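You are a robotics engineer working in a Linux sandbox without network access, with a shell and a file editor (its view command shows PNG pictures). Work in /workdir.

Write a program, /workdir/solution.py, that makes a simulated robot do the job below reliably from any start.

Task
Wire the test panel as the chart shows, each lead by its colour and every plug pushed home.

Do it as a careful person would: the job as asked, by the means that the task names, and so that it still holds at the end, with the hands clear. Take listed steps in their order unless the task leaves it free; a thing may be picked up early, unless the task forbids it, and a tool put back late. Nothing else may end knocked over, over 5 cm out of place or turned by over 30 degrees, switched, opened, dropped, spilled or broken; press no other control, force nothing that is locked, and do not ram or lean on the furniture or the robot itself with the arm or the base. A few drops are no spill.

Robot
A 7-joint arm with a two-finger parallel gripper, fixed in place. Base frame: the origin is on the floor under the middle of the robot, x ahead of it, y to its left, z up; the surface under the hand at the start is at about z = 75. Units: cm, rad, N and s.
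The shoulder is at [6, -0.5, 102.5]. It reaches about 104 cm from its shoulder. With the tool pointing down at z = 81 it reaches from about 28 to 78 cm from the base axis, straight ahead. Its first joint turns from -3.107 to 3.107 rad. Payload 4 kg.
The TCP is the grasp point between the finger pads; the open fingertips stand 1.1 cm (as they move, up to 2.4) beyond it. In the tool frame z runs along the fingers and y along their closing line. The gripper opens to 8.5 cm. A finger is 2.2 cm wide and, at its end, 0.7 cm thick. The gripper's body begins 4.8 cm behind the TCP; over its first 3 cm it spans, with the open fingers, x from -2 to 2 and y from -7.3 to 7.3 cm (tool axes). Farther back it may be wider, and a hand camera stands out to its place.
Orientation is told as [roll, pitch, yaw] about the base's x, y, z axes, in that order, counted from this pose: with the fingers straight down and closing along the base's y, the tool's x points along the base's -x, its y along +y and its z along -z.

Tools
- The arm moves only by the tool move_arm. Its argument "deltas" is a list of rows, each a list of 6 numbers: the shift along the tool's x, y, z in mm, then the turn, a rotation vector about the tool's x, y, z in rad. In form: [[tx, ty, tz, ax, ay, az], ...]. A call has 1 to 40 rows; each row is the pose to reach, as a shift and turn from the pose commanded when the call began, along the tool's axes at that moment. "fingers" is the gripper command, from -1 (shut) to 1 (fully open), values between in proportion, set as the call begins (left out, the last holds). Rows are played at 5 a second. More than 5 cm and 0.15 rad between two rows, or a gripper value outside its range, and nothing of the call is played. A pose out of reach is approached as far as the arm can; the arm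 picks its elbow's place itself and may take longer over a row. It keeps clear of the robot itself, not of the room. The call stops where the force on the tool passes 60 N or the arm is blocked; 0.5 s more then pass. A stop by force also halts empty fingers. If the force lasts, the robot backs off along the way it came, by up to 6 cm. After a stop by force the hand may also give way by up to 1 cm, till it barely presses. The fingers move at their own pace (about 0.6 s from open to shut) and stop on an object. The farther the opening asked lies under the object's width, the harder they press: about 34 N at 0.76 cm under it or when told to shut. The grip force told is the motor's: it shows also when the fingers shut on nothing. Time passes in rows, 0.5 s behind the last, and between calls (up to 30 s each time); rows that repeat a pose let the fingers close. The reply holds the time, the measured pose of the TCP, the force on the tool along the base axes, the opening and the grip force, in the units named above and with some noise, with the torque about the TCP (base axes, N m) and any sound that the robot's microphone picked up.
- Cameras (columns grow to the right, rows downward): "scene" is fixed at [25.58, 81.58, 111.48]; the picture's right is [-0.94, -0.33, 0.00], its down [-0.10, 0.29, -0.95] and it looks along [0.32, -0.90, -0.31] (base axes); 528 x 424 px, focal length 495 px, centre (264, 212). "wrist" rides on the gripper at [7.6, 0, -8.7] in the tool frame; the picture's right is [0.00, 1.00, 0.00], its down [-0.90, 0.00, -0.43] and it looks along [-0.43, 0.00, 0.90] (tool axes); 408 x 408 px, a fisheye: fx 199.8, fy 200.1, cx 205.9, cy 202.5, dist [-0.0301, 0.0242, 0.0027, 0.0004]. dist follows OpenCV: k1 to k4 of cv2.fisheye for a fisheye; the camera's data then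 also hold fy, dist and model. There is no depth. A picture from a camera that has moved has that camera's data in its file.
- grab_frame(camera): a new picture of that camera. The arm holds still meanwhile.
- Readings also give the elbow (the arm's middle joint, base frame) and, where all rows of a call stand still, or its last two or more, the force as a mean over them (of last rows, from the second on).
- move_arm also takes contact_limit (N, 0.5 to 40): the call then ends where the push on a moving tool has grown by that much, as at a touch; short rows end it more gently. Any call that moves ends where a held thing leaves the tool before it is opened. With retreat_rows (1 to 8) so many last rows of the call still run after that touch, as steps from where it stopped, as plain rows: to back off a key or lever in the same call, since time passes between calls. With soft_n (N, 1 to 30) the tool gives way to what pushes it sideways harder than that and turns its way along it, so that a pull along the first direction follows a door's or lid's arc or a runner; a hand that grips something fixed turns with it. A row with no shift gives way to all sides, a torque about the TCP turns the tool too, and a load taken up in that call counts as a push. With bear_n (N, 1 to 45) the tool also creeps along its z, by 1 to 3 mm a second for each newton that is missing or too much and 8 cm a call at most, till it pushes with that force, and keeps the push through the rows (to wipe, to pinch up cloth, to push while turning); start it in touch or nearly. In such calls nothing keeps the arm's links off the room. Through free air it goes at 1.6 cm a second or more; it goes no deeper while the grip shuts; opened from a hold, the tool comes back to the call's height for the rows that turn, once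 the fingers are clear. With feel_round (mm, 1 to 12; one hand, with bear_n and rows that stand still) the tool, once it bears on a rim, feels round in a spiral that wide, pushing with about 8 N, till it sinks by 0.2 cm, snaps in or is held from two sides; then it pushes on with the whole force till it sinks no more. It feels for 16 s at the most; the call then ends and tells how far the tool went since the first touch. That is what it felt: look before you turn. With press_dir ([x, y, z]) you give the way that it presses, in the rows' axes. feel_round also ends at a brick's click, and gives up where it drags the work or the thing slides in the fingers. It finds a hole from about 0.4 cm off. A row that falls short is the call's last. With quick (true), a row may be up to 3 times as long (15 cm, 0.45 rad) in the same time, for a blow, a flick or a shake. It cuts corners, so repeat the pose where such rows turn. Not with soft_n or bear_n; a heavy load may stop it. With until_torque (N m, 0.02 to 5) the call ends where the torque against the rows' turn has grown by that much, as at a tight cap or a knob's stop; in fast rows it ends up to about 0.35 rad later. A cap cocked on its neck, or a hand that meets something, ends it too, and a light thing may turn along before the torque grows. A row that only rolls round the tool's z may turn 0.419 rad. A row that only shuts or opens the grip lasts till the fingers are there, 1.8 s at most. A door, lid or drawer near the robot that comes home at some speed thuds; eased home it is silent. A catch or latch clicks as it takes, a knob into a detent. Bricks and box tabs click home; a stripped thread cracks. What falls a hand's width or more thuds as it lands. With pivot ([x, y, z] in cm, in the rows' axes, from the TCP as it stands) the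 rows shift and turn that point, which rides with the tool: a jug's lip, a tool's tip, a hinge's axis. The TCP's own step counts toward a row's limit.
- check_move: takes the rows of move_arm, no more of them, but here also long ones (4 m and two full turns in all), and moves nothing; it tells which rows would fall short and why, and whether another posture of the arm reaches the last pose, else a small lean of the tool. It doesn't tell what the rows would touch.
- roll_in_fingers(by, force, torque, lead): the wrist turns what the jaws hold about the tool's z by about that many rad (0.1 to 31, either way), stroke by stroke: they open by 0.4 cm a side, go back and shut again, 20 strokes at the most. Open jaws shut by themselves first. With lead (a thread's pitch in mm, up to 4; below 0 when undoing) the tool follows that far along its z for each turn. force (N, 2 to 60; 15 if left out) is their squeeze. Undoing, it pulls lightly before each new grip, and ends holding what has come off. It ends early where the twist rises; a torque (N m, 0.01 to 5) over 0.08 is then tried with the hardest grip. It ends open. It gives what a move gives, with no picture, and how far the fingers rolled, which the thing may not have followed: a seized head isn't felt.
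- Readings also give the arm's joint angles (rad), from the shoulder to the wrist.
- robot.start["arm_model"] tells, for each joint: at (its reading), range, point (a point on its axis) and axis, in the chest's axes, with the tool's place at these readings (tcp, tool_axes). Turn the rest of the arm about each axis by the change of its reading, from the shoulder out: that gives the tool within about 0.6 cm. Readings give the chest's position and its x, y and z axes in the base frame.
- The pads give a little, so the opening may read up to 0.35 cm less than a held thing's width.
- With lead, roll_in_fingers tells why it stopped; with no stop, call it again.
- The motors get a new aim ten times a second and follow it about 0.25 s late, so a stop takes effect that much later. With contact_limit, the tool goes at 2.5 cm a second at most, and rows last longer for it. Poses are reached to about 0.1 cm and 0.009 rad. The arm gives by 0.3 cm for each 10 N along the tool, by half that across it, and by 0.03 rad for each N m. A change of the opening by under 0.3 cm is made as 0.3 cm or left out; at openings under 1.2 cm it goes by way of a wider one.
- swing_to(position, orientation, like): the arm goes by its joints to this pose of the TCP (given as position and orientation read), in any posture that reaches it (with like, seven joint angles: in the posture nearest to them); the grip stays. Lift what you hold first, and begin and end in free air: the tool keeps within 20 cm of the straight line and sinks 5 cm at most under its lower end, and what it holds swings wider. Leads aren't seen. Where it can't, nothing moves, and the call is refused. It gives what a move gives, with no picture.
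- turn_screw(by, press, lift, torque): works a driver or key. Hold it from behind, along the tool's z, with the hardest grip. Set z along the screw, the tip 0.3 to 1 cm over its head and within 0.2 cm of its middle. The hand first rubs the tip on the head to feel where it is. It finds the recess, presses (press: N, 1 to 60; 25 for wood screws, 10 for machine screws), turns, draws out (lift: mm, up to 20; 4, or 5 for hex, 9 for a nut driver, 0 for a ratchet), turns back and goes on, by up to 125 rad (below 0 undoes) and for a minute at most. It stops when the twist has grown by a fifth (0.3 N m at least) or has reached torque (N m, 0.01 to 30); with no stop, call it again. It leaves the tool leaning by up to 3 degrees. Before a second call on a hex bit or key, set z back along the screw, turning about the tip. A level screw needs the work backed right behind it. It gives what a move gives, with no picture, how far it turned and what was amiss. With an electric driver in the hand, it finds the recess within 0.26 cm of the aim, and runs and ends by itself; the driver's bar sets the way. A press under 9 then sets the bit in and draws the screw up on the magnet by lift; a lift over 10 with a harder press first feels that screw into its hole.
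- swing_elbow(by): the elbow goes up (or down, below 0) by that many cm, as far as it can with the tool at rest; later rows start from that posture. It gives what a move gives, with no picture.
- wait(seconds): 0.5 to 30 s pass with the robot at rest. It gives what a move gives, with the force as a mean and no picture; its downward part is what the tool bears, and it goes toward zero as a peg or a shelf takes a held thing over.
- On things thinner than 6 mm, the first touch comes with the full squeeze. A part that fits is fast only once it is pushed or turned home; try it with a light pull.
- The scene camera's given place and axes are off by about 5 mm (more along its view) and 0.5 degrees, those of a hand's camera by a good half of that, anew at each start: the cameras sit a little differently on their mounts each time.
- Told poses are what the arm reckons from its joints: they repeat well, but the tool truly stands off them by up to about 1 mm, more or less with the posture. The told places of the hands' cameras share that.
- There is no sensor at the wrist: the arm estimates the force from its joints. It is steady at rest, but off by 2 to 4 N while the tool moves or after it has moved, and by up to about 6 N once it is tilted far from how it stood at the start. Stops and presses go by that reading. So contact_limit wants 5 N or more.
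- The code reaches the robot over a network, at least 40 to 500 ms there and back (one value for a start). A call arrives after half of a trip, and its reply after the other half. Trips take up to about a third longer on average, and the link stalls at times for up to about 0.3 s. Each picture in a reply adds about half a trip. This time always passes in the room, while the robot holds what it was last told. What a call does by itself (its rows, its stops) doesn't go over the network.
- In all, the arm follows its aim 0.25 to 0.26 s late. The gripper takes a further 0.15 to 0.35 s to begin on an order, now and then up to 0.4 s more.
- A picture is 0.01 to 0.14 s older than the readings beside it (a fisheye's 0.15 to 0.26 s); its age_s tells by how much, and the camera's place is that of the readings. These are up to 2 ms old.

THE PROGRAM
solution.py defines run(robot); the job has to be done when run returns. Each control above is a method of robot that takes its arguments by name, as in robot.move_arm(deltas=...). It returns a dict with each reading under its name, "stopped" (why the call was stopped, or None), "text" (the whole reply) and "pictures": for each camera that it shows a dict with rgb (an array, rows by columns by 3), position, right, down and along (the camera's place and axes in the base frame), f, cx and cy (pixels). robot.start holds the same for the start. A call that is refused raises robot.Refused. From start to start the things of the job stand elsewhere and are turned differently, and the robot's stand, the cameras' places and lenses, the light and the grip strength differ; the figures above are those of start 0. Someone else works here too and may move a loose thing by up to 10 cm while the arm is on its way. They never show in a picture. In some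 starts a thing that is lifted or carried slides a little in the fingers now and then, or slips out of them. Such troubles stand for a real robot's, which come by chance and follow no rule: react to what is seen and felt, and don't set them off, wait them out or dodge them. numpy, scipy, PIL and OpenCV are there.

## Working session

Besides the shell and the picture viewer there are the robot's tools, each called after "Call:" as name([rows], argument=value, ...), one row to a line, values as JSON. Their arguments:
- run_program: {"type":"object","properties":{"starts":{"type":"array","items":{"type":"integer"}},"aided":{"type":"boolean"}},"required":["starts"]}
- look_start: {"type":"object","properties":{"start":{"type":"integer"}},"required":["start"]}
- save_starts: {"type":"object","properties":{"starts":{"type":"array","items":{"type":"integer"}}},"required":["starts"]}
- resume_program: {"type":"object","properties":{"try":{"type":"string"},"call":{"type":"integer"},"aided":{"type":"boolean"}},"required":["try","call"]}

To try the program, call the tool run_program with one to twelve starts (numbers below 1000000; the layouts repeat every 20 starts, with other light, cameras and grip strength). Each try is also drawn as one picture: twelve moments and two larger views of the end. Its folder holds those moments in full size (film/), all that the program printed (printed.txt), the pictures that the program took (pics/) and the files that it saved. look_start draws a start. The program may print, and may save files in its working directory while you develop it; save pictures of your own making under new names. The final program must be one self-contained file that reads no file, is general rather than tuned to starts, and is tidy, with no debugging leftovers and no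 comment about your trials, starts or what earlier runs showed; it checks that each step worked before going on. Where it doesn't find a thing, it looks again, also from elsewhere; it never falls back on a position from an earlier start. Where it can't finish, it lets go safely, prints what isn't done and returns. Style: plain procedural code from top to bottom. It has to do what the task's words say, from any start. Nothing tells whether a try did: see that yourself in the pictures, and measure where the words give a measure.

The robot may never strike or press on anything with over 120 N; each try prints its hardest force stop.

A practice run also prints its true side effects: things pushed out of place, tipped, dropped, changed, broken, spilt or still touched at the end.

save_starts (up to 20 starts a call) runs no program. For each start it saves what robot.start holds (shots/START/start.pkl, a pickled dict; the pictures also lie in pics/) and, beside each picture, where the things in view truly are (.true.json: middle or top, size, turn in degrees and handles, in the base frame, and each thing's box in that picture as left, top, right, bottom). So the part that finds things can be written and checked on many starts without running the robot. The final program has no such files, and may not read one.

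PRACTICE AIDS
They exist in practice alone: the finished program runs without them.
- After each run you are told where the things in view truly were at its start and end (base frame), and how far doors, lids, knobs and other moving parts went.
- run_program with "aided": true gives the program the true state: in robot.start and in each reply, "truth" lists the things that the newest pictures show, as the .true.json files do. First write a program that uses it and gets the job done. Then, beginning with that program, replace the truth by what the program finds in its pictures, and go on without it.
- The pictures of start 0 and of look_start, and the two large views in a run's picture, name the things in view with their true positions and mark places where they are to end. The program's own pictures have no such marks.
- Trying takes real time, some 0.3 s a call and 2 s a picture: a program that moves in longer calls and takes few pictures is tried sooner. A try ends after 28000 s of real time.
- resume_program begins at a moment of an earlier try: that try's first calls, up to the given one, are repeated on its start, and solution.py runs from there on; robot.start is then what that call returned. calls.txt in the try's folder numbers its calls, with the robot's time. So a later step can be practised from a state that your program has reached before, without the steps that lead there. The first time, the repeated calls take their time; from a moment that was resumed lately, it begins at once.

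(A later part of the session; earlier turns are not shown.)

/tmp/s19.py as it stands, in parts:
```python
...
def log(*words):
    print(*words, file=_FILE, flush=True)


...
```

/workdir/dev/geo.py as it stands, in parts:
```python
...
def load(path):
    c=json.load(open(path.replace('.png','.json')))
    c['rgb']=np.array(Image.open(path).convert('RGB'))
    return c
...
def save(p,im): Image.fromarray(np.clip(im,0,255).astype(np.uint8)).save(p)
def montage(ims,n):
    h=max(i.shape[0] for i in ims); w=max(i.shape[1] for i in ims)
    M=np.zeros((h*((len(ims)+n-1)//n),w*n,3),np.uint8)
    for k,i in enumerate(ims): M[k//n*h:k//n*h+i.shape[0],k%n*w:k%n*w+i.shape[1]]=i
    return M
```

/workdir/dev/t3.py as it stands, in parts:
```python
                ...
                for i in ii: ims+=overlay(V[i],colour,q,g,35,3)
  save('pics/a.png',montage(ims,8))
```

```bash
cd /workdir && cat parts/p3_plugs.py parts/p4_plan.py
```

```text
# ---------------------------------------------------------------- finding the leads

def colour_gains(views, panel):
    """Gains that undo the hand camera's colour cast, from the bare table in front of the panel."""
    grid = plane_grid(on_panel(panel, [0, 0, -PANEL_HEIGHT]), panel["axes"], (-30, -9), (-30, 30), 1)
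    wood = np.concatenate([sample(view["rgb"], project(view, grid)).reshape(-1, 3) for view in views])
    wood = wood[(wood[:, 0] < 245) & (wood[:, 0] > 90) & (wood[:, 2] < 0.85 * wood[:, 0])]
    return WOOD / np.median(wood / wood[:, :1], 0)


def colour_map(view, colour, gains):
    """For each pixel, the share of it (0 to 1) that has that lead's colour, or that is "wood"."""
    if colour in view:
        return view[colour]
    rgb = cv2.GaussianBlur(view["rgb"], (0, 0), 0.6)
    r, g, b = np.moveaxis(rgb * gains.astype(np.float32), 2, 0) + 3
    r0, g0, b0 = np.moveaxis(cv2.medianBlur(rgb.astype(np.uint8), 41) * gains.astype(np.float32), 2, 0) + 3
    top = np.maximum(np.maximum(r, g), b) + 10
    if colour == "blue":
        share = ramp((b - r) / top, -0.1, 0.45) * ramp((b - g) / top, 0.0, 0.1)
        share *= ramp(cv2.dilate((b - np.maximum(r, g)) / top, np.ones((5, 5))), 0.17, 0.25)
    elif colour == "red":
        share = ramp(np.minimum(r - 2 * g + b, r - g) / top, 0.06, 0.45)
    elif colour == "yellow":
        ground = np.where(r0 > 240, np.clip((np.minimum(r0, g0) - b0) / r0, 0.0, 0.17), 0.17)
        share = ramp((np.minimum(r, g) - b) / top - ground, 0.04, np.where(r0 > 240, 0.22, 0.33))
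        share *= ramp(g / r, 0.62, 0.72)
    elif colour == "white":
        ground = np.where(r0 > 240, np.clip(b0 / r0, 0.72, 0.95), 0.72)
        share = ramp(b / r - ground, 0.03, 0.16) * ramp(b / r, 1.45, 1.3)
        share *= np.maximum(ramp(b / b0, 0.95, 1.25), ramp(rgb[..., 2], 235, 250)) * ramp(g, 60, 100)
    else:
        share = ramp(b / r, 0.45, 0.55) * np.maximum(ramp(b / r, 0.92, 0.84), r > 240) * ramp(g / r, 0.65, 0.75)
    view[colour] = share.astype(np.float32)
    return view[colour]


def spot_plugs(view, colour, gains, panel):
    """Plugs of that colour on the table in front of the panel, the likeliest first: (score, pose)."""
    per_cm, (length, half_width, half_thick, _) = 4, PLUGS[colour]["grip"]
    origin = on_panel(panel, [0, 0, 2 * half_thick - PANEL_HEIGHT])
    middle = in_panel(panel, view["at"])[1]
    grid = plane_grid(origin, panel["axes"], (-41, BLOCKS["board"][0]), (middle - 34, middle + 34), per_cm)
    pixels = project(view, grid)
    share = sample(colour_map(view, colour, gains), pixels) * (pixels[..., 1] < FINGER_ROW).astype(np.float32)
    u, v = np.mgrid[-20:21, -20:21] / per_cm

    def mean_in(along, across, low, high, inner, outer):
        patch = ((along > low) & (along < high) & (abs(across) >= inner) & (abs(across) < outer)).astype(np.float32)
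        return cv2.filter2D(share, -1, patch / patch.sum(), borderType=cv2.BORDER_CONSTANT)

    angles, scores = np.radians(np.arange(0, 360, 15)), []
    for angle in angles:
        frame = u * np.cos(angle) + v * np.sin(angle), v * np.cos(angle) - u * np.sin(angle)
        grip = np.minimum(mean_in(*frame, -length / 2, 0, 0, half_width), mean_in(*frame, 0, length / 2, 0, half_width))
        flanks = mean_in(*frame, -1.5, 1.5, half_width + 0.5, half_width + 1.1)
        cable = mean_in(*frame, -4.6, -2.6, 0, 0.8)
        beside = mean_in(*frame, -4.6, -2.6, 1.1, 1.7)
        ahead = mean_in(*frame, 2.8, 4.4, 0, 0.8)
        scores.append((grip - 1.5 * flanks) * (0.5 + 0.5 * np.clip((cable - beside - ahead) / 0.13, -0.8, 1)))
    best, which = np.max(scores, 0), np.argmax(scores, 0)
    best *= ramp(cv2.blur(sample(colour_map(view, "wood", gains), pixels), (29, 29)), -0.3, 0.6)
    found = []
    for i, j in np.argwhere((best == cv2.dilate(best, np.ones((13, 13)))) & (best > 0.2)):
        axes = panel["axes"] @ turn(angles[which[i, j]] * UP)
        found.append((float(best[i, j]), (grid[i, j] - half_thick * UP + axes[:, 0] * length / 2, axes)))
    return sorted(found, key=lambda item: -item[0])


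def plug_model(colour):
    """A plug as convex parts, from its cable to its tip: (corner points, flat faces with their normals)."""
    def block(low, high, wide, thick, edge):
        centre, half = np.array([(low + high) / 2, 0, 0]), np.array([(high - low) / 2, wide, thick])
        signs = np.array([(a, b, c) for a in (-1, 1) for b in (-1, 1) for c in (-1, 1)])
        ball = [*np.eye(3), *(1 - np.eye(3)) / np.sqrt(2)]
        points = centre + np.concatenate([signs * (half - edge + edge * b) for b in ball])
        faces = [(centre + signs[signs[:, k] == side] * (half - 0.3 * edge), side * np.eye(3)[k])
                 for k in range(3) for side in (-1, 1)]
        return points, faces

    def tube(x0, r0, x1, r1):
        ring = np.array([(0, np.cos(a), np.sin(a)) for a in np.arange(12) * np.pi / 6])
        return np.concatenate([ring * r0 + [x0, 0, 0], ring * r1 + [x1, 0, 0]]), []

    (length, wide, thick, edge), tip = PLUGS[colour]["grip"], PLUGS[colour]["tip"]
    back = -length - SLEEVE
    return [tube(back - 2.0, 0.18, back, 0.18), tube(back, 0.24, -length, 0.4), block(-length, 0, wide, thick, edge),
            tube(0, tip[1], tip[0], tip[1]) if PLUGS[colour]["round"] else block(0, *tip, 0.05)]


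def outside(view, points, pixels):
    """How far, in pixels, each pixel lies outside the outline of a convex part (below 0 inside)."""
    hull = cv2.convexHull(project(view, points).astype(np.float32))[:, 0].astype(float)
    edges = np.roll(hull, -1, 0) - hull
    size = np.hypot(*edges.T)
    normals = edges[:, ::-1] * [1, -1] / np.maximum(size, 1e-9)[:, None]
    return (normals @ pixels.T - (normals * hull).sum(1)[:, None] - 99.0 * (size < 1e-3)[:, None]).max(0)


def place_points(pose, points):
    return pose[0] + np.asarray(points, float) @ pose[1].T


def soft_step(gap, blur):
    return 1 / (1 + np.exp(np.clip(1.7 * gap / blur, -30, 30)))


def nudged(pose, change):
    """The plug's pose shifted along its own axes and turned about its middle."""
    axes = pose[1] @ turn(change[3:])
    return place_points(pose, change[:3] + [-1.3, 0, 0]) + 1.3 * axes[:, 0], axes


def pixels_near(view, parts, pose, margin, stride=1):
    box = project(view, place_points(pose, np.concatenate([points for points, _ in parts[1:]])))
    low = np.clip(box.min(0) - margin, 0, view["rgb"].shape[1::-1]).astype(int)
    high = np.clip(box.max(0) + margin + 1, 0, view["rgb"].shape[1::-1]).astype(int)
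    pixels = np.mgrid[low[0]:high[0]:stride, low[1]:high[1]:stride].reshape(2, -1).T
    gaps = np.array([outside(view, place_points(pose, points), pixels) for points, _ in parts])
    near = gaps[1:].min(0) < margin
    return pixels[near], gaps[:, near]


def descend(errors, x, rounds):
    """Damped Gauss-Newton steps on a vector of errors."""
    now, damping = errors(x), 0.02
    for _ in range(rounds):
        slopes = np.array([(errors(x + 0.01 * step) - now) / 0.01 for step in np.eye(len(x))])
        normal = slopes @ slopes.T
        for _ in range(4):
            step = -np.linalg.solve(normal + damping * np.diag(np.diag(normal) + 1e-9), slopes @ now)
            trial = errors(x + step)
            if trial @ trial < now @ now:
                break
            damping = 6 * damping + 0.05
        else:
            break
        gain, x, now, damping = 1 - (trial @ trial) / (now @ now), x + step, trial, damping / 5
        if gain < 2e-3:
            break
    return x, now @ now


def fit_outline(views, colour, gains, pose, slack, blurs=(4.0, 2.0)):
    """Moves a plug's model onto its colour in the pictures; `slack` is how far it may give along and
    about its axes. Returns the pose and how well the worst picture matches (1 at best)."""
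    parts, slack, match = plug_model(colour), np.asarray(slack, float), 0.0

    def drawn(view, trial, pixels, blur):
        return soft_step(np.min([outside(view, place_points(trial, p), pixels) for p, _ in parts[:3]], 0), blur)

    def errors(x):
        return np.concatenate([drawn(view, nudged(pose, x * slack), pixels, blur) - seen
                               for view, pixels, seen in patches] + [0.5 * x])

    for blur in blurs:
        patches = []
        for view in views:
            pixels, gaps = pixels_near(view, parts, pose, 3.5 * blur, 2)
            if colour == "white" and blur < 3:
                pixels = pixels[gaps[3] > 1.5]
            if len(pixels) < 30:
                return pose, 0.0
            share = cv2.GaussianBlur(colour_map(view, colour, gains), (0, 0), np.sqrt(blur ** 2 - 1))
            patches.append((view, pixels, share[pixels[:, 1], pixels[:, 0]]))
        pose = nudged(pose, slack * descend(errors, np.zeros(6), 8)[0])
        pairs = [(drawn(view, pose, pixels, blur), seen) for view, pixels, seen in patches]
        match = min(1 - ((a - b) ** 2).sum() / max((a ** 2).sum(), 1) for a, b in pairs)
    return pose, float(match)


def face_layers(view, parts, pose, pixels):
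    """Each pixel's share in each flat face or round part of the plug."""
    eye = (view["at"] - pose[0]) @ pose[1]
    layers, free = [], np.ones(len(pixels))
    for points, faces in sorted(parts, key=lambda part: max(part[0][:, 0].min() - eye[0], eye[0] - part[0][:, 0].max())):
        cover = free * soft_step(outside(view, place_points(pose, points), pixels), 0.9)
        free = free - cover
        gaps = [outside(view, place_points(pose, corners), pixels) for corners, normal in faces
                if (eye - corners[0]) @ normal > 0.2] or [np.zeros(len(pixels))]
        shares = np.exp((np.min(gaps, 0) - gaps) * 0.8)
        layers += list(cover * shares / shares.sum(0))
    return np.array(layers), free


def fit_faces(views, colour, pose, slack):
    """Refines a plug's pose by painting its faces, each in the colour that suits best, over the ground
    around it. Returns the pose and the remaining error."""
    parts, slack, cost = plug_model(colour), np.asarray(slack, float), 0.0

    def errors(x):
        trial, misses = nudged(pose, x * slack), [4.0 * x]
        for view, pixels, seen, ground, weight in patches:
            layers, free = face_layers(view, parts, trial, pixels)
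            wanted, weighted = seen - free[:, None] * ground, layers * weight
            paint = np.linalg.solve(weighted @ layers.T + 1e-3 * np.eye(len(layers)), weighted @ wanted)
            miss = np.sqrt(weight)[:, None] * (wanted - layers.T @ paint) / 8
            misses.append((miss / (1 + (miss ** 2).sum(1, keepdims=True) / 9) ** 0.25).ravel())
        return np.concatenate(misses)

    for _ in range(2):
        patches = []
        for view in views:
            pixels, gaps = pixels_near(view, parts, pose, 6)
            rim = np.zeros(view["rgb"].shape[:2], np.float32)
            rim[pixels[:, 1], pixels[:, 0]] = np.exp(-gaps.min(0).clip(0) / 1.5) * (gaps.min(0) > 2.2)
            ground = cv2.GaussianBlur(view["rgb"] * rim[..., None], (0, 0), 2.5)
            ground /= cv2.GaussianBlur(rim, (0, 0), 2.5)[..., None] + 1e-9
            keep = gaps[1:].min(0) < 3.5
            if keep.sum() < 60:
                return pose, np.inf
            at = pixels[keep, 1], pixels[keep, 0]
            weight = np.where(gaps[3, keep] < np.minimum(gaps[2, keep], 2.5), 0.25, 1.0)
            patches.append((view, pixels[keep], view["rgb"][at], ground[at], weight))
        x, cost = descend(errors, np.zeros(6), 6)
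        pose, cost = nudged(pose, x * slack), cost / sum(patch[4].sum() for patch in patches)
    return pose, float(cost)


# ---------------------------------------------------------------- planning a grip

def gripper_points(width):
    """Points on the outside of the hand at that opening, in tool axes."""
    half, tip = width / 2, 2.4 - 0.018 * width ** 2
    rings = [(tip - back, 1.1, y) for back, outer in ((0, 0.7), (0.6, 1.0), (1.2, 1.35), (2.5, 1.35), (4.0, 1.35))
             for y in (half, half + outer / 2, half + outer)]
    links = np.array([(tip - 4.4, 1.4, half + 3.1), (-4.5, 2.0, 5.0 + half / 2), (-6.5, 2.0, 6.7 + half / 7), (-8, 2.0, 6.0)])
    rings += [*links, *(links[1:] + links[:-1]) / 2, *(links * [1, 1, 0.6])]
    points = [(x, side * y, z) for z, wide, y in rings for x in (-wide, -wide / 2, 0, wide) for side in (-1, 1)]
    points += [(radius * np.cos(a), radius * np.sin(a), z) for a in np.arange(12) * np.pi / 6
               for z, radius in ((-8, 3.8), (-12, 4.0), (-16, 4.7), (-23, 4.7), (-31, 5.0))]
    for xs, ys, zs in (((-5.5,), (-2, 2), (-12, -8)), ((6.5, 10), (-1.5, 1.5), (-11.7, -8.3)),
                       ((8.2,), (-4.6, 0, 4.6), (-16.5, -14))):
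        points += [(x, y, z) for x in xs for y in ys for z in zs]
    return np.array(points)


def room_round(job, points, arches=False):
    """The least distance of points from the table, and from the things on the panel and behind it."""
    local = in_panel(job["panel"], points)
    height = local[:, 2] + PANEL_HEIGHT
    boxes = list(BLOCKS.values())
    for u, v, w in map(SOCKETS.get, job["seated"]):
        boxes += [(u - 0.6, u + 0.6, v - 0.8, v + 0.8, w + 2.6), (u - 0.4, u + 0.4, v - 0.4, v + 0.4, w + 4.2)]
    boxes += [(-6, 11, -17, 17, 12)] if arches and job["seated"] else []
    u0, u1, v0, v1, top = np.array(boxes).T[..., None]
    u, v, w = local.T
    return height.min(), min(np.max([u0 - u, u - u1, v0 - v, v - v1, w - top], 0).min(),
                             (0.8 * (13 - u) + 0.58 * height).min())


def stretch(job, tool):
    """The distance from the shoulder to the wrist at that pose of the tool."""
    return np.linalg.norm(tool[0] - WRIST * tool[1][:, 2] - job["shoulder"])


def strained(job, tool, margin=0.0):
    """Whether a pose of the tool needs a straight elbow or a fully bent wrist, or comes within `margin` of it."""
    reach = stretch(job, tool)
    if reach > 72.3 - margin:
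        return True
    along = (tool[0] - WRIST * tool[1][:, 2] - job["shoulder"]) / reach
    droop = np.arccos(np.clip((reach ** 2 + FOREARM ** 2 - UPPER_ARM ** 2) / (2 * reach * FOREARM), -1, 1))
    forearm = np.cos(droop) * along + np.sin(droop) * unit(along * along[2] - UP)
    return forearm @ tool[1][:, 2] < np.cos(2.0 - 0.05 * margin)


def eased(job, pose):
    """The pose with the tool turned upright as far as the arm needs to hold it at ease."""
    tilt = turn_between(pose[1], tool_axes(heading_of(pose[1])))
    poses = [(pose[0], turn(share * tilt) @ pose[1]) for share in np.linspace(0, 1, 9)]
    return next((pose for pose in poses if not strained(job, pose, 2.0)), poses[-1])


def clutter_map(job, views, colour, centre):
    """Heights of the other loose leads above the table round `centre`, five cells to the cm."""
    heights = np.zeros((121, 121), np.float32)
    loose = [other for other, link in job["leads"].items() if other != colour and not set(link) <= job["seated"]]
    for view, other in product(views, loose):
        for level, top, size in ((0.2, 0.4, 1), (0.8, 1.25, 4)):
            grid = plane_grid(np.array([*centre[:2], job["table"] + level]), np.eye(3), (-12, 12), (-12, 12), 5)
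            pixels = project(view, grid)
            covered = (sample(colour_map(view, other, job["gains"]), pixels) > 0.45) & (pixels[..., 1] < FINGER_ROW)
            covered &= in_panel(job["panel"], grid)[..., 0] < BLOCKS["board"][0]
            heights = np.maximum(heights, top * ndimage.binary_opening(covered, np.ones((size, size))))
    return centre, ndimage.grey_dilation(heights, 2)


def tool_for(hold, point, axes):
    """The tool's pose that puts a held plug at this pose; `hold` is the plug's pose in tool axes."""
    tool = axes @ hold[1].T
    return point - tool @ hold[0], tool


def hold_for(slant, depth, back=0.3):
    """A plug's pose between the fingers. They come from its top and behind, `slant` off its top's normal,
    reach `depth` below its axis and end `back` behind the grip's front face."""
    c, s = np.cos(slant), np.sin(slant)
    axes = np.array([[c, 0, s], [0, -1, 0], [s, 0, -c]])
    return np.array([-1.1, 0, 2.35]) + axes @ [back + 2.2 * c, 0, depth], axes


def plan_grip(job, colour, pose, clutter, slants, edgewise=False):
    """The best ways to take a plug at one of these slants, by its narrow sides or, `edgewise`, by any two.

    The fingers may come a little askew, as they straighten the plug when they shut.
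    """
    _, wide, thick, _ = PLUGS[colour]["grip"]
    centre, heights = clutter
    ways, plans = [], []
    for quarter, roll, yaw, slant, sink, play in product(
            range(0, 4, 1 if edgewise or PLUGS[colour]["round"] else 2), (0, -0.12, 0.12, -0.25, 0.25),
            (0, -0.2, 0.2, -0.4, 0.4), slants, (0.6, 0.25, -0.08, -0.4), (0.65, 0.4)):
        plug = nudged(nudged(pose, np.array([0, 0, 0, quarter * np.pi / 2 + roll, 0, 0])), np.array([0, 0, 0, 0, 0, yaw]))
        cost = 10 * abs(roll) + 5 * abs(yaw) + 0.07 * (slants[0] - slant) + 1.5 * (0.65 - play)
        cost += np.interp(sink, [-0.4, -0.08, 0.6], [2.0, 0.4, 0]) + (1 - plug[1][2, 2])
        if plug[1][2, 2] > 0.45:
            ways.append((cost, plug, quarter % 2, slant, sink, play + 1.5 * abs(yaw), 0.3 + 0.5 * abs(yaw)))
    for cost, plug, odd, slant, sink, play, back in sorted(ways, key=lambda way: way[0]):
        if len(plans) >= 10 and cost > plans[9]["cost"]:
            break
        across, down = (thick, wide) if odd else (wide, thick)
        play = max(play, np.hypot(wide, thick) - across + 0.3)
        hold = hold_for(np.radians(slant), down + sink, back)
        tool, away = tool_for(hold, *plug), plug[1][:, 2]
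        points = place_points(tool, gripper_points(2 * (across + play)))
        if strained(job, tool) or points[:, 2].min() < job["table"] + 0.03:
            continue
        points = np.concatenate([points + lift * away for lift in (0, 1.5, 3)])
        floor, room = room_round(job, points)
        if room < 0.35:
            continue
        points = np.concatenate([points, place_points(tool, gripper_points(2 * across + 0.3))])
        cells = np.clip(np.round((points[:, :2] - centre[:2]) * 5).astype(int) + 60, 0, 120)
        cost += 12 * max(0, (heights[cells[:, 0], cells[:, 1]] - points[:, 2] + job["table"]).max())
        cost += 2 * max(0, 1 - room) + 2 * max(0, 0.5 - floor) * (sink > 0) + 0.4 * max(0, stretch(job, tool) - 70)
        plans.append({"cost": cost, "tool": tool, "away": away, "opening": 2 * (across + play), "width": 2 * across,
                      "hold": (hold[0], hold[1] @ turn([odd * edgewise * np.pi / 2, 0, 0])), "plug": plug[0]})
        plans.sort(key=lambda plan: plan["cost"])
    return plans[:10]


def plan_rest(job, colour, hold, anchor):
    """The tool's pose that lays the held plug flat on a free spot, and the way that the plug then points.

    `anchor` is the socket that holds the lead's other plug, if any.
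    """
    if anchor:
        spots = [(SOCKETS[anchor][0] + u, SOCKETS[anchor][1] + v, heading)
                 for u, v, heading in ((-20, 1, 3.0), (-19, 2.5, 2.85), (-21.5, 2, 2.95), (-18.5, 1, 3.0))]
    else:
        spots = [(u, v * side, side * np.pi / 2) for u in (-16, -20, -24, -28) for v in (6, 14, 22) for side in (1, -1)]
    options = []
    for u, v, heading in spots:
        point = on_panel(job["panel"], [u, v, 0.8 - PANEL_HEIGHT])
        level = job["panel"]["axes"] @ turn(heading * UP)
        crowd = clutter_map(job, job["overview"], colour, point - 1.5 * level[:, 0])[1][42:79, 42:79].mean()
        for face, roll, pitch in product((0, np.pi), (0, -0.55, 0.55), (0.1, 0.45, 0.8)):
            at, axes = tool_for(hold, point, level @ turn([0, pitch, 0]) @ turn([face + roll, 0, 0]))
            points = place_points((at, axes), gripper_points(3.0))
            lift = max(0.9 * pitch, job["table"] + 0.3 - points[:, 2].min())
            tool = (at + lift * UP, axes)
            fits = room_round(job, points + lift * UP)[1] > 0.6 and stretch(job, tool) > 38
            if axes[2, 2] < -0.4 and fits and not strained(job, tool, 1.0):
                cost = 30 * crowd + lift + abs(roll) + pitch + 0.3 * np.linalg.norm(turn_between(job["tool"][1], axes))
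                options.append((cost + 0.4 * job["rng"].random(), tool, level[:, 0]))
    return min(options, key=lambda option: option[0])[1:] if options else (None, None)


def view_pose(job, target, offset, heading):
    """A safe pose of the tool that shows `target` from `offset` beside it, turned near `heading`."""
    best = (np.inf, None)
    for height, swing, lean in product((14, 17, 20, 24), np.arange(-4, 4) * np.pi / 4, (0, -0.3, 0.3)):
        camera = target + offset * height / 14 + height * UP
        ahead = (target - camera) @ [np.cos(heading + swing), np.sin(heading + swing), 0]
        axes = tool_axes(heading + swing, np.arctan2(ahead, height) + 0.17 + lean)
        tool = (camera - axes @ CAMERA, axes)
        cost = 0.4 * height + abs(swing) + 2 * abs(lean) + 3 * (1 + axes[2, 2])
        if cost < best[0] and stretch(job, tool) > 29 and not strained(job, tool, 4) and abs(winding(job, *tool, 0.0)) < 2.3:
            if min(room_round(job, place_points(tool, gripper_points(3.0)), True)) > 3:
                best = (cost, tool)
    return best[1]
```

```bash
cd /workdir && cat dev/sm.py dev/crop.py dev/pr.py dev/ed.py dev/pl.sh dev/hist.py; ls runs | tail -30; ls runs/036_start17
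```

```text
"""sm.py RUN starts: one token per attempt. Shot number, a/b = first/second plug, then what happened"""
import sys,re
for s in sys.argv[2:]:
    t=open(f'runs/{int(sys.argv[1]):03d}_start{s}/log.txt').read(); parts=t.split('>> ===== '); out=[]; col=None; shot=0
    for k,p in enumerate(parts[1:]):
        sh=re.findall(r'>> \[(?:shot|scene) (\d+)',parts[k]); shot=int(sh[-1]) if sh else shot
        p,_,chk=p.partition('>> shares')
        c=p.split()[0]; w=[]
        if c!=col: out.append('\n  '+c[:3].upper()+':'); col=c
        f=re.findall(r'faces \[(.*?)\] rpy \[(.*?)\]',p); two="['" in p.split('\n')[0]
        if 'regrip' in p: w.append('PULL'+('' if 'trail' in p else 'x'+re.search(r'regrip \D+(?:\d\D+ )?(\d\.\d+)',p)[1]))
        elif not f: w.append('nospot')
        elif two: a=[float(x) for x in f[-1][1].split()] or [0,90,0]; w.append('(%d,%d)r%dp%dh%d'%(*[round(float(x)) for x in f[-1][0].split()[:2]],a[0],a[1],a[2]%360))
        pl=re.search(r'  plan ([\d.]+) open \S+ slant (\d+)',p); cf=re.search(r'confirm (\S+) (\S+)',p); g=re.search(r'gripped (\S+)',p)
        if f and 'plans' not in p: w.append('nofit')
        elif f and not pl: w.append('noreach' if '>>   reach' in p else 'noplan')
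        elif pl:
            if int(pl[2])<30 or float(pl[1])>2: w.append(('s' if int(pl[2])<30 else 'd')+('%.0f'%float(pl[1]) if float(pl[1])>2 else ''))
            if not cf: w.append('nohop')
            elif not g: w.append('moved')
            elif 'held' not in p: w.append('badgrip'+g[1])
        for tr in re.findall(r'trail \((\S+), (\S+),',p): w.append('T%s/%s'%tr)
        n=len(re.findall(r'>>   prod ',p)); m=len(re.findall(r'>>   push ',p))
        if re.search(r' in t\d',p): w.append('IN'+(str(n) if n>1 else '')+'!'*(m-1))
        elif n: w.append('FAIL%d'%n+'!'*m)
        elif 'lay down' in p and not (pl and int(pl[2])<30): w.append('LOST' if 'lay down None' in p else 'NOWAY')
        for x in re.findall(r'limit at (\d+) N',p+chk): w.append('F'+x)
        d=re.search(r'doubtful (\{.*?\})',chk)
        if d: w.append('DOUBT'+d[1])
        if 'Traceback' in p+chk: w.append('CRASH')
        if w==['IN'] : out.append('ok;')
        else: out.append(f'#{shot}'+('b' if two else 'a')+' '+'-'.join(w)+';')
    print(s,' '.join(out))
"""crop.py run_start:shot,... [x0 y0 size zoom cols]"""
import sys,glob,pickle; sys.path.insert(0,'dev')
from geo import *
x0,y0,n,z,cols=[int(a) for a in sys.argv[2:7]] if len(sys.argv)>2 else (156,170,100,4,4)
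ims=[]; cache={}
for it in sys.argv[1].split(','):
    r,k=it.split(':'); a=r.split('_'); run=f'runs/{int(a[0]):03d}_start{a[1]}'
    if run not in cache: cache[run]=pickle.load(open(run+'/shots.pkl','rb'))
    im=cache[run][int(k)]['rgb'][y0:y0+n,x0:x0+n]; im=cv2.resize(im,None,fx=z,fy=z,interpolation=cv2.INTER_CUBIC); cv2.putText(im,it,(2,14),0,.5,(255,255,0)); ims.append(im)
save('pics/a.png',montage(ims,cols))
"""pr.py RUN starts: searches that were not done within 3 prods or needed several pushes"""
import sys,re
for s in sys.argv[2:]:
    t=open(f'runs/{int(sys.argv[1]):03d}_start{s}/log.txt').read()
    for m in re.finditer(r'\[shot (\d+)\]\n>>   held [^\n]*?err\(d,w,n\) (\[.*?\] yaw \S+ tilt \S+)[^\n]*\n((?:(?!>> \[|>> ==).*\n)*)',t):
        b=m[3]; rim=re.search(r'rim (\S+)',b)
        if not rim: continue
        ev=re.findall(r'>>   (prod|push) (.*)',b); n=sum(e[0]=='prod' for e in ev); k=len(ev)-n
        if n<=3 and k==1: continue
        out=[]
        for a,x in ev[:14]:
            v=[float(q) for q in re.findall(r'\[(.*?)\]',x)[-1].split()]
            out.append(('(%.1f,%.1f)%.2f'%tuple(v)) if a=='prod' else 'P%.2f%s'%(v[2],'+' if 'snap' in x else ''))
        print(s,'#'+m[1],re.sub(' +',' ',m[2]),'rim',rim[1],'n',n,' '.join(out))
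import re
P={int(f[7]):f for f in __import__('glob').glob('parts/p*.py')}
def sub(n, old, new):
    path=P.get(n,n); t=open(path).read(); assert t.count(old)==1,(path,old[:50],t.count(old)); open(path,'w').write(t.replace(old,new))
def func(n, name, new):
    path=P.get(n,n); t=open(path).read(); i=t.index('def %s('%name); m=re.search(r'\n\n\n|\Z', t[i:])
    open(path,'w').write(t[:i]+new.strip('\n')+(t[i+m.start():] or '\n'))
#!/bin/bash
r=$(ls -d runs/* | tail -1); grep -a ">>" $r/log.txt | grep -av "shot" | sed 's/>>   held .*err(d,w,n)/   err/; s/set()//' | cut -c1-200
"""hist.py RUN START colour u v: the true pose of the plug near that socket over time"""
import sys,pickle; import numpy as np
sh=pickle.load(open(f'runs/{int(sys.argv[1]):03d}_start{sys.argv[2]}/shots.pkl','rb')); last=None
for i,s in enumerate(sh):
    if not s['panel'] or not s['truth']: continue
    for t in s['truth']:
        p=(np.array(t['centre'])-s['panel']['at'])@s['panel']['axes']
        if t['name']==sys.argv[3]+' plug' and np.hypot(p[0]-float(sys.argv[4]),p[1]-float(sys.argv[5]))<1.5:
            now=np.array([*p,t['tilt']/20])
            if last is None or abs(now-last).max()>0.11: print(i,'t%.0f'%s['time'],p.round(2),t['tilt']); last=now
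029_start9
030_start9
031_start4
032_start4
033_start0
033_start1
033_start12
033_start15
033_start3
033_start6
033_start7
033_start9
034_start6
035_start9
036_start10
036_start11
036_start13
036_start16
036_start17
036_start18
036_start19
036_start22
036_start24
036_start25
036_start34
036_start8
037_start13
038_start17
039_start17
040_start19
calls.txt
events.pkl
film
film.png
jobs.pkl
log.txt
pics
printed.txt
shots.pkl
solution.py
```

```bash
cd /workdir && cat dev/geo.py | head -60; cat > dev/pre2.py <<'E'
"""pre2.py colour socket RUN... : montage of the wrist picture taken just before each push"""
import sys,glob,re,pickle; sys.path.insert(0,'dev')
from geo import *
sock=sys.argv[1]; ims=[]
for r in sys.argv[2:]:
    for run in sorted(glob.glob(f'runs/{int(r):03d}_start*'),key=lambda x:int(x.split('start')[1])):
        t=open(run+'/log.txt').read(); sh=None
        for m in re.finditer(r'\[shot (\d+)\]\n>>   held [^\n]*\n((?:(?!>> \[|>> ==).*\n)*)',t):
            if '>>   push '+sock+' ' in m[2]:
                sh=sh or pickle.load(open(run+'/shots.pkl','rb'))
                im=cv2.resize(sh[int(m[1])]['rgb'][110:310,106:306],None,fx=1.5,fy=1.5,interpolation=cv2.INTER_CUBIC)
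                cv2.putText(im,run[5:]+':'+m[1],(2,14),0,.5,(255,255,0)); ims.append(im)
save('pics/a.png',montage(ims,5))
E
python3 dev/pre2.py POWER 33 36
```

```text
import json, numpy as np, cv2
from PIL import Image
def load(path):
    c=json.load(open(path.replace('.png','.json')))
    c['rgb']=np.array(Image.open(path).convert('RGB'))
    return c
def cam_axes(c):
    R=np.array([c['right'],c['down'],c['along']],float)
    u,_,vt=np.linalg.svd(R); return u@vt
def project(c,P):
    P=np.asarray(P,float)
    q=(P-np.array(c['position']))@cam_axes(c).T
    if c.get('model')=='fisheye':
        r=np.hypot(q[...,0],q[...,1])+1e-12
        t=np.arctan2(r,q[...,2]); k=c['dist']; t2=t*t
        d=t*(1+t2*(k[0]+t2*(k[1]+t2*(k[2]+t2*k[3]))))
        return np.stack([c['cx']+c['f']*d*q[...,0]/r,c['cy']+c['fy']*d*q[...,1]/r],-1)
    return np.stack([c['cx']+c['f']*q[...,0]/q[...,2],c['cy']+c['f']*q[...,1]/q[...,2]],-1)
def rays(c,uv):
    uv=np.asarray(uv,float)
    x=(uv[...,0]-c['cx'])/c['f']; y=(uv[...,1]-c['cy'])/c.get('fy',c['f'])
    if c.get('model')=='fisheye':
        d=np.hypot(x,y)+1e-12; t=d.copy(); k=c['dist']
        for _ in range(10):
            t2=t*t; t=d/(1+t2*(k[0]+t2*(k[1]+t2*(k[2]+t2*k[3]))))
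        v=np.stack([np.sin(t)*x/d,np.sin(t)*y/d,np.cos(t)],-1)
    else:
        v=np.stack([x,y,np.ones_like(x)],-1); v/=np.linalg.norm(v,axis=-1,keepdims=True)
    return v@cam_axes(c)
def on_plane(c,uv,z):
    v=rays(c,uv); p=np.array(c['position'])
    return p+v*((z-p[2])/v[...,2])[...,None]
def ortho(c,x0,x1,y0,y1,z,s):
    """up = +x, left = +y"""
    xs=np.arange(x1,x0,-1/s); ys=np.arange(y1,y0,-1/s)
    X,Y=np.meshgrid(xs,ys,indexing='ij')
    uv=project(c,np.stack([X,Y,np.full_like(X,z)],-1)).astype(np.float32)
    return cv2.remap(c['rgb'],uv[...,0]-0.5,uv[...,1]-0.5,cv2.INTER_CUBIC)
def grid(im,x0,x1,y0,y1,s,step=5):
    im=im.copy()
    for x in np.arange(np.ceil(x0/step)*step,x1,step):
        r=int(round((x1-x)*s)); cv2.line(im,(0,r),(12,r),(255,0,255),1); cv2.putText(im,f'{x:g}',(14,r+4),0,0.4,(255,0,255))
    for y in np.arange(np.ceil(y0/step)*step,y1,step):
        r=int(round((y1-y)*s)); cv2.line(im,(r,0),(r,12),(255,0,255),1); cv2.putText(im,f'{y:g}',(r-8,24),0,0.4,(255,0,255))
    return im
def save(p,im): Image.fromarray(np.clip(im,0,255).astype(np.uint8)).save(p)
def montage(ims,n):
    h=max(i.shape[0] for i in ims); w=max(i.shape[1] for i in ims)
    M=np.zeros((h*((len(ims)+n-1)//n),w*n,3),np.uint8)
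    for k,i in enumerate(ims): M[k//n*h:k//n*h+i.shape[0],k%n*w:k%n*w+i.shape[1]]=i
    return M
```

View /workdir/pics/a.png

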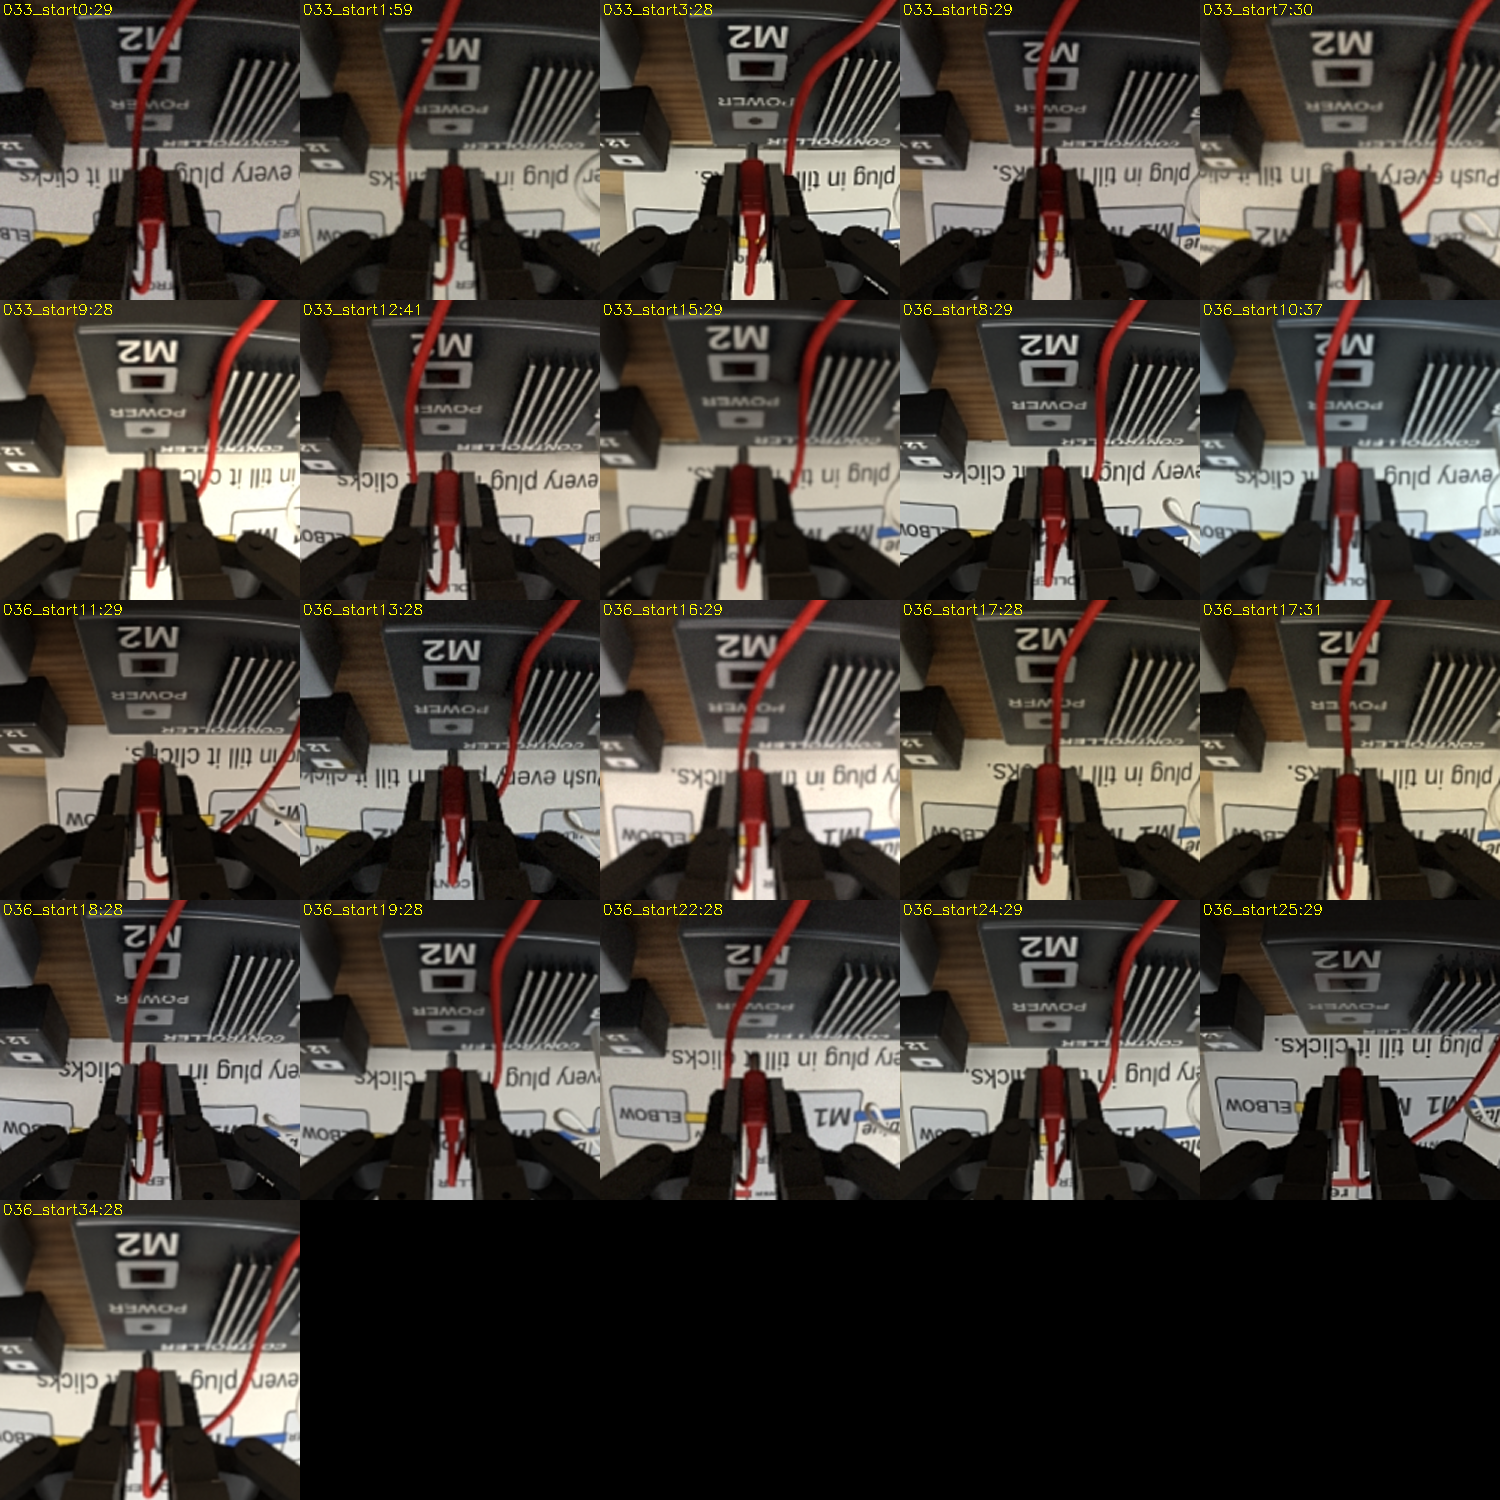

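```bash
cd /workdir && python3 - <<'E'
import re
t=open('dev/pre2.py').read()
t=t.replace("[110:310,106:306],None,fx=1.5,fy=1.5","[140:270,146:266],None,fx=1.5,fy=1.5").replace("montage(ims,5)","montage(ims,8)").replace("run[5:]+':'","run[6:].replace('start','')+':'").replace("sock=sys.argv[1]; ims=[]\nfor r in sys.argv[2:]:","ims=[]\nfor sock,r in [(s,r) for s in sys.argv[1].split(',') for r in sys.argv[2:]]:")
open('dev/pre2.py','w').write(t)
E
python3 dev/pre2.py USB,M1,ELBOW 36
```

```text
(no output)
```

View /workdir/pics/a.png

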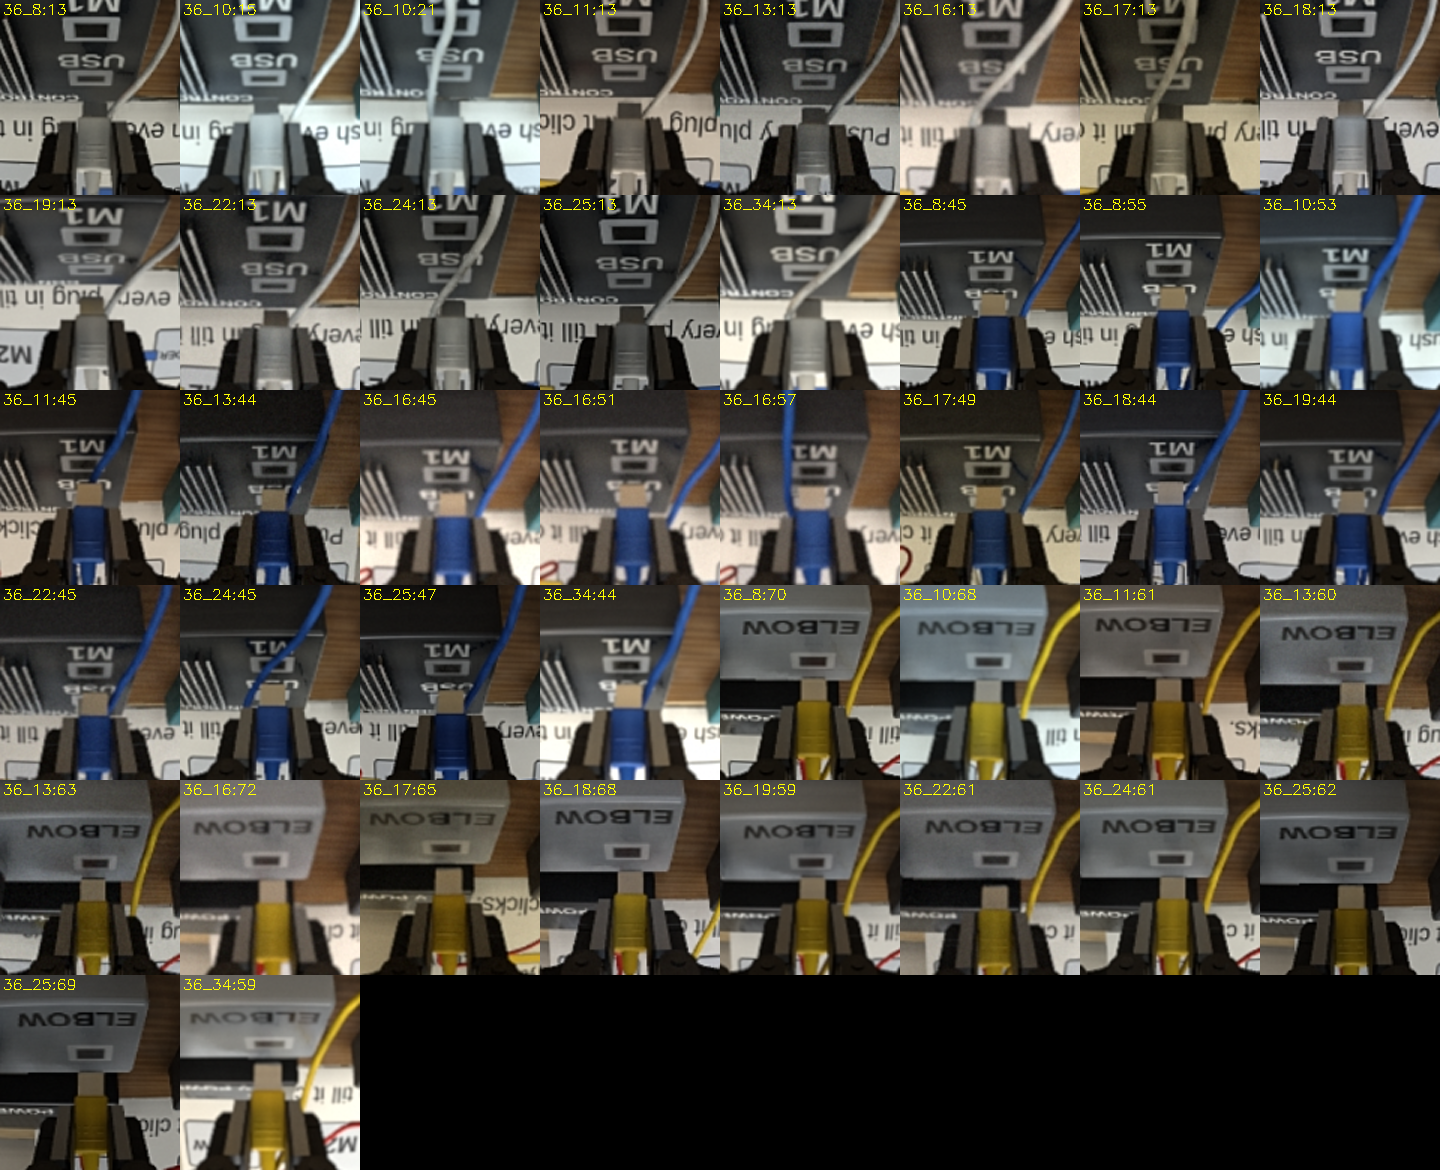

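```bash
cd /workdir && for r in 037_start13 038_start17 039_start17 040_start19; do echo == $r; grep -a ">>" runs/$r/log.txt | grep -av "shot" | sed 's/>>   held .*err(d,w,n)/   err/; s/set()//' | cut -c1-220; done; for s in 13 16 17 19; do echo == $s; grep -a ">>   rim\|>>   push" runs/036_start$s/log.txt | cut -c1-100; done
```

```text
== 037_start13
>> 20 0 [-0.06 -0.01 -0.7 ] [-0.11  0.   -0.1 ] [ 4. -1. 19.] [0.002, -0.701, 0.002] {'snap'} 8.0 
   err [-0.02  0.03  0.04] yaw 0.2 tilt -0.8 1.48
== 038_start17
>> 20 0 [ 0.18 -0.01 -0.18] [0.17 0.01 0.54] [ 1. -2. 20.] [0.012, -0.7, -0.006]  8.2 
   err [-0.16  0.01  0.06] yaw 0.1 tilt -5.5 1.09
>> 20 0.06 [-0.23  0.01 -0.38] [-0.31 -0.03  0.09] [ 2. -2. 20.] [0.014, -0.695, -0.011] {'snap'} 8.2 
   err [ 0.19 -0.04  0.13] yaw -0.1 tilt -4.4 1.09
== 039_start17
>> 20 0.12 [ 0.18 -0.01 -0.18] [-0.12  0.01  0.16] [-0. -2. 21.] [0.007, -0.685, 0.0]  9.0 
   err [0.02 0.   0.12] yaw 0.3 tilt -0.2 1.09
   err [ 0.6  -0.2   0.24] yaw 0.1 tilt 1.9 2.08
>> open
>> 20 0.05 [ 0.18 -0.01 -0.18] [-0.31  0.01 -0.22] [-0. -2. 21.] [0.007, -0.676, -0.007]  20.2 
   err [0.51 0.01 0.3 ] yaw -0.2 tilt 0.3 1.09
== 040_start19
>> 20 0.12 [-0.07 -0.05 -0.49] [-0.3   0.   -0.07] [-1. -2. 22.] [-0.002, -0.681, -1.569] {'snap'} 8.8 
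   err [-0.01  0.03  0.2 ] yaw 0.0 tilt 1.0 1.48
   err [0.27 0.01 0.27] yaw 0.4 tilt 2.1 2.49
>> open
>> 20 0.05 [-0.07 -0.05 -0.49] [-0.49  0.02 -0.18] [ 0. -0. 21.] [0.002, -0.667, -1.573] {'snap'} 21.2 
   err [0.21 0.02 0.37] yaw -0.1 tilt 0.8 1.48
== 13
>>   rim 0.08
>>   push USB 0 24 [-0.08  0.03  0.05] {'snap'}
>>   rim 0.05
>>   push COMPUTER 1 24 [0.22 0.04 0.44] set()
>>   push COMPUTER 1 32 [0.29 0.04 0.25] set()
>>   rim -0.0
>>   push COMPUTER 2 24 [0.11 0.03 0.01] {'snap'}
>>   rim 0.18
>>   push POWER 0 24 [ 0.06 -0.02  0.58] set()
>>   push POWER 0 32 [0.01 0.03 0.15] {'snap'}
>>   rim -0.01
>>   push 12 V POWER 0 24 [ 0.02  0.   -0.09] {'snap'}
>>   rim 0.14
>>   push M1 0 24 [-0.06  0.01  0.03] {'snap'}
>>   rim 0.2
>>   push SHOULDER 0 24 [-0.02  0.02  0.08] {'snap'}
>>   rim 0.21
>>   push ELBOW 0 24 [0.14 0.02 0.78] set()
>>   push ELBOW 0 32 [0.18 0.02 0.7 ] set()
>>   rim 0.19
>>   push ELBOW 1 24 [ 0.12 -0.01  0.74] set()
>>   push ELBOW 1 32 [0.11 0.01 0.63] set()
>>   rim 0.16
>>   push ELBOW 0 24 [0.11 0.04 0.64] set()
>>   push ELBOW 0 32 [0.13 0.03 0.59] set()
>>   rim 0.16
>>   push ELBOW 0 24 [-0.01  0.04  0.41] set()
>>   push ELBOW 0 32 [-0.03  0.    0.01] {'snap'}
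>>   rim 0.21
>>   push M2 0 24 [-0.08  0.01  0.13] {'snap'}
== 16
>>   rim 0.14
>>   push USB 0 24 [-0.01  0.01  0.1 ] {'snap'}
>>   rim 0.13
>>   push COMPUTER 1 24 [ 0.15 -0.    0.03] {'snap'}
>>   rim 0.13
>>   push POWER 0 24 [-0.   -0.02  0.3 ] set()
>>   push POWER 0 32 [ 0.07 -0.   -0.1 ] {'snap'}
>>   rim -0.26
>>   push 12 V POWER 0 24 [ 0.14 -0.03 -0.27] {'snap'}
>>   rim 0.02
>>   push M1 0 24 [ 0.02 -0.01 -0.11] {'snap'}
>>   rim 0.2
>>   push M1 0 24 [-0.   -0.01  0.06] {'snap'}
>>   rim 0.1
>>   push M1 0 24 [-0.09 -0.   -0.07] {'snap'}
>>   rim 0.0
>>   push SHOULDER 1 24 [ 0.2  -0.02 -0.11] {'snap'}
>>   rim 0.07
>>   push ELBOW 0 24 [ 0.02 -0.01 -0.05] {'snap'}
>>   rim 0.02
>>   push M2 0 24 [ 0.1  -0.   -0.13] {'snap'}
== 17
>>   rim 0.17
>>   push USB 0 24 [-0.05  0.    0.13] {'snap'}
>>   rim -0.01
>>   push COMPUTER 1 24 [ 0.05  0.03 -0.07] {'snap'}
>>   rim 0.2
>>   push POWER 0 24 [ 0.19 -0.02  0.61] set()
>>   push POWER 0 32 [ 0.25 -0.01 -0.05] set()
>>   rim -0.38
>>   push POWER 5 24 [ 0.23 -0.01  0.12] set()
>>   push POWER 5 32 [ 0.26 -0.01 -0.  ] set()
>>   rim -0.35
>>   push POWER 3 24 [ 0.23 -0.01  0.02] set()
>>   push POWER 3 32 [ 0.23  0.01 -0.05] set()
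>>   rim -0.37
>>   push POWER 1 24 [ 0.14  0.01 -0.22] {'snap'}
>>   rim -0.19
>>   push 12 V POWER 1 24 [ 0.15 -0.01 -0.23] {'snap', 'pop'}
>>   rim 0.14
>>   push M1 0 24 [-0.06  0.02  0.01] {'snap'}
>>   rim 0.16
>>   push SHOULDER 0 24 [-0.04  0.    0.  ] {'snap'}
>>   rim 0.17
>>   push ELBOW 0 24 [-0.08  0.01  0.03] {'snap'}
>>   rim 0.13
>>   push M2 0 24 [ 0.04  0.01 -0.03] {'snap'}
== 19
>>   rim 0.06
>>   push USB 0 24 [-0.04 -0.04  0.04] {'snap'}
>>   rim 0.1
>>   push COMPUTER 0 24 [0.01 0.03 0.07] {'snap'}
>>   rim 0.11
>>   push POWER 0 24 [-0.01 -0.01  0.09] {'snap'}
>>   rim 0.0
>>   push 12 V POWER 0 24 [ 0.13 -0.04 -0.06] {'snap'}
>>   rim 0.15
>>   push M1 0 24 [-0.04 -0.01  0.69] set()
>>   push M1 0 32 [-0.05 -0.01  0.58] set()
>>   rim 0.09
>>   push M1 2 24 [-0.09 -0.    0.58] set()
>>   push M1 2 32 [-0.07 -0.    0.48] set()
>>   rim 0.09
>>   push M1 2 24 [-0.25 -0.04 -0.04] {'snap'}
>>   rim 0.53
>>   push SHOULDER 2 24 [ 0.05 -0.04  0.34] {'snap'}
>>   rim 0.25
>>   push ELBOW 0 24 [ 0.05 -0.01  0.7 ] set()
>>   push ELBOW 0 32 [ 0.06 -0.02  0.58] set()
>>   rim 0.26
>>   push ELBOW 0 24 [-0.11 -0.    0.12] {'snap'}
>>   rim 0.23
>>   push M2 0 24 [-0.06 -0.05  0.12] {'snap'}
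```

```bash
cd /workdir && python3 dev/crop.py 37_13:0,38_17:0,38_17:1,39_17:0,39_17:1,39_17:2,40_19:0,40_19:2 146 160 120 3 4; grep -a "held" runs/036_start17/log.txt | cut -c1-150 | sed -n 5,10p
```

```text
>>   held [-12.1   3.8   1.3] rpy [  6.   7. -77.] err(d,w,n) [-0.17 -0.    0.05] yaw -0.4 tilt -6.6 1.12
>>   held [ 2.1 -4.4  3.9] rpy  err(d,w,n) [-0.2  -0.01 -0.02] yaw 0.2 tilt -7.4 1.12
>>   held [ 2.3 -4.5  1.4] rpy  err(d,w,n) [ 0.42  0.02 -0.17] yaw -0.2 tilt -0.8 1.09
>>   held [ 2.  -4.4  3.8] rpy  err(d,w,n) [ 0.39 -0.06 -0.11] yaw 0.4 tilt -0.8 1.09
>>   held [-14.   -1.5   1.2] rpy [ 22.  20. 175.] err(d,w,n) [ 0.05 -0.06 -0.11] yaw 0.2 tilt 0.2 1.12
>>   held [  7.4 -13.4   4. ] rpy  err(d,w,n) [ 0.11  0.02 -0.1 ] yaw 0.2 tilt -0.3 1.12
```

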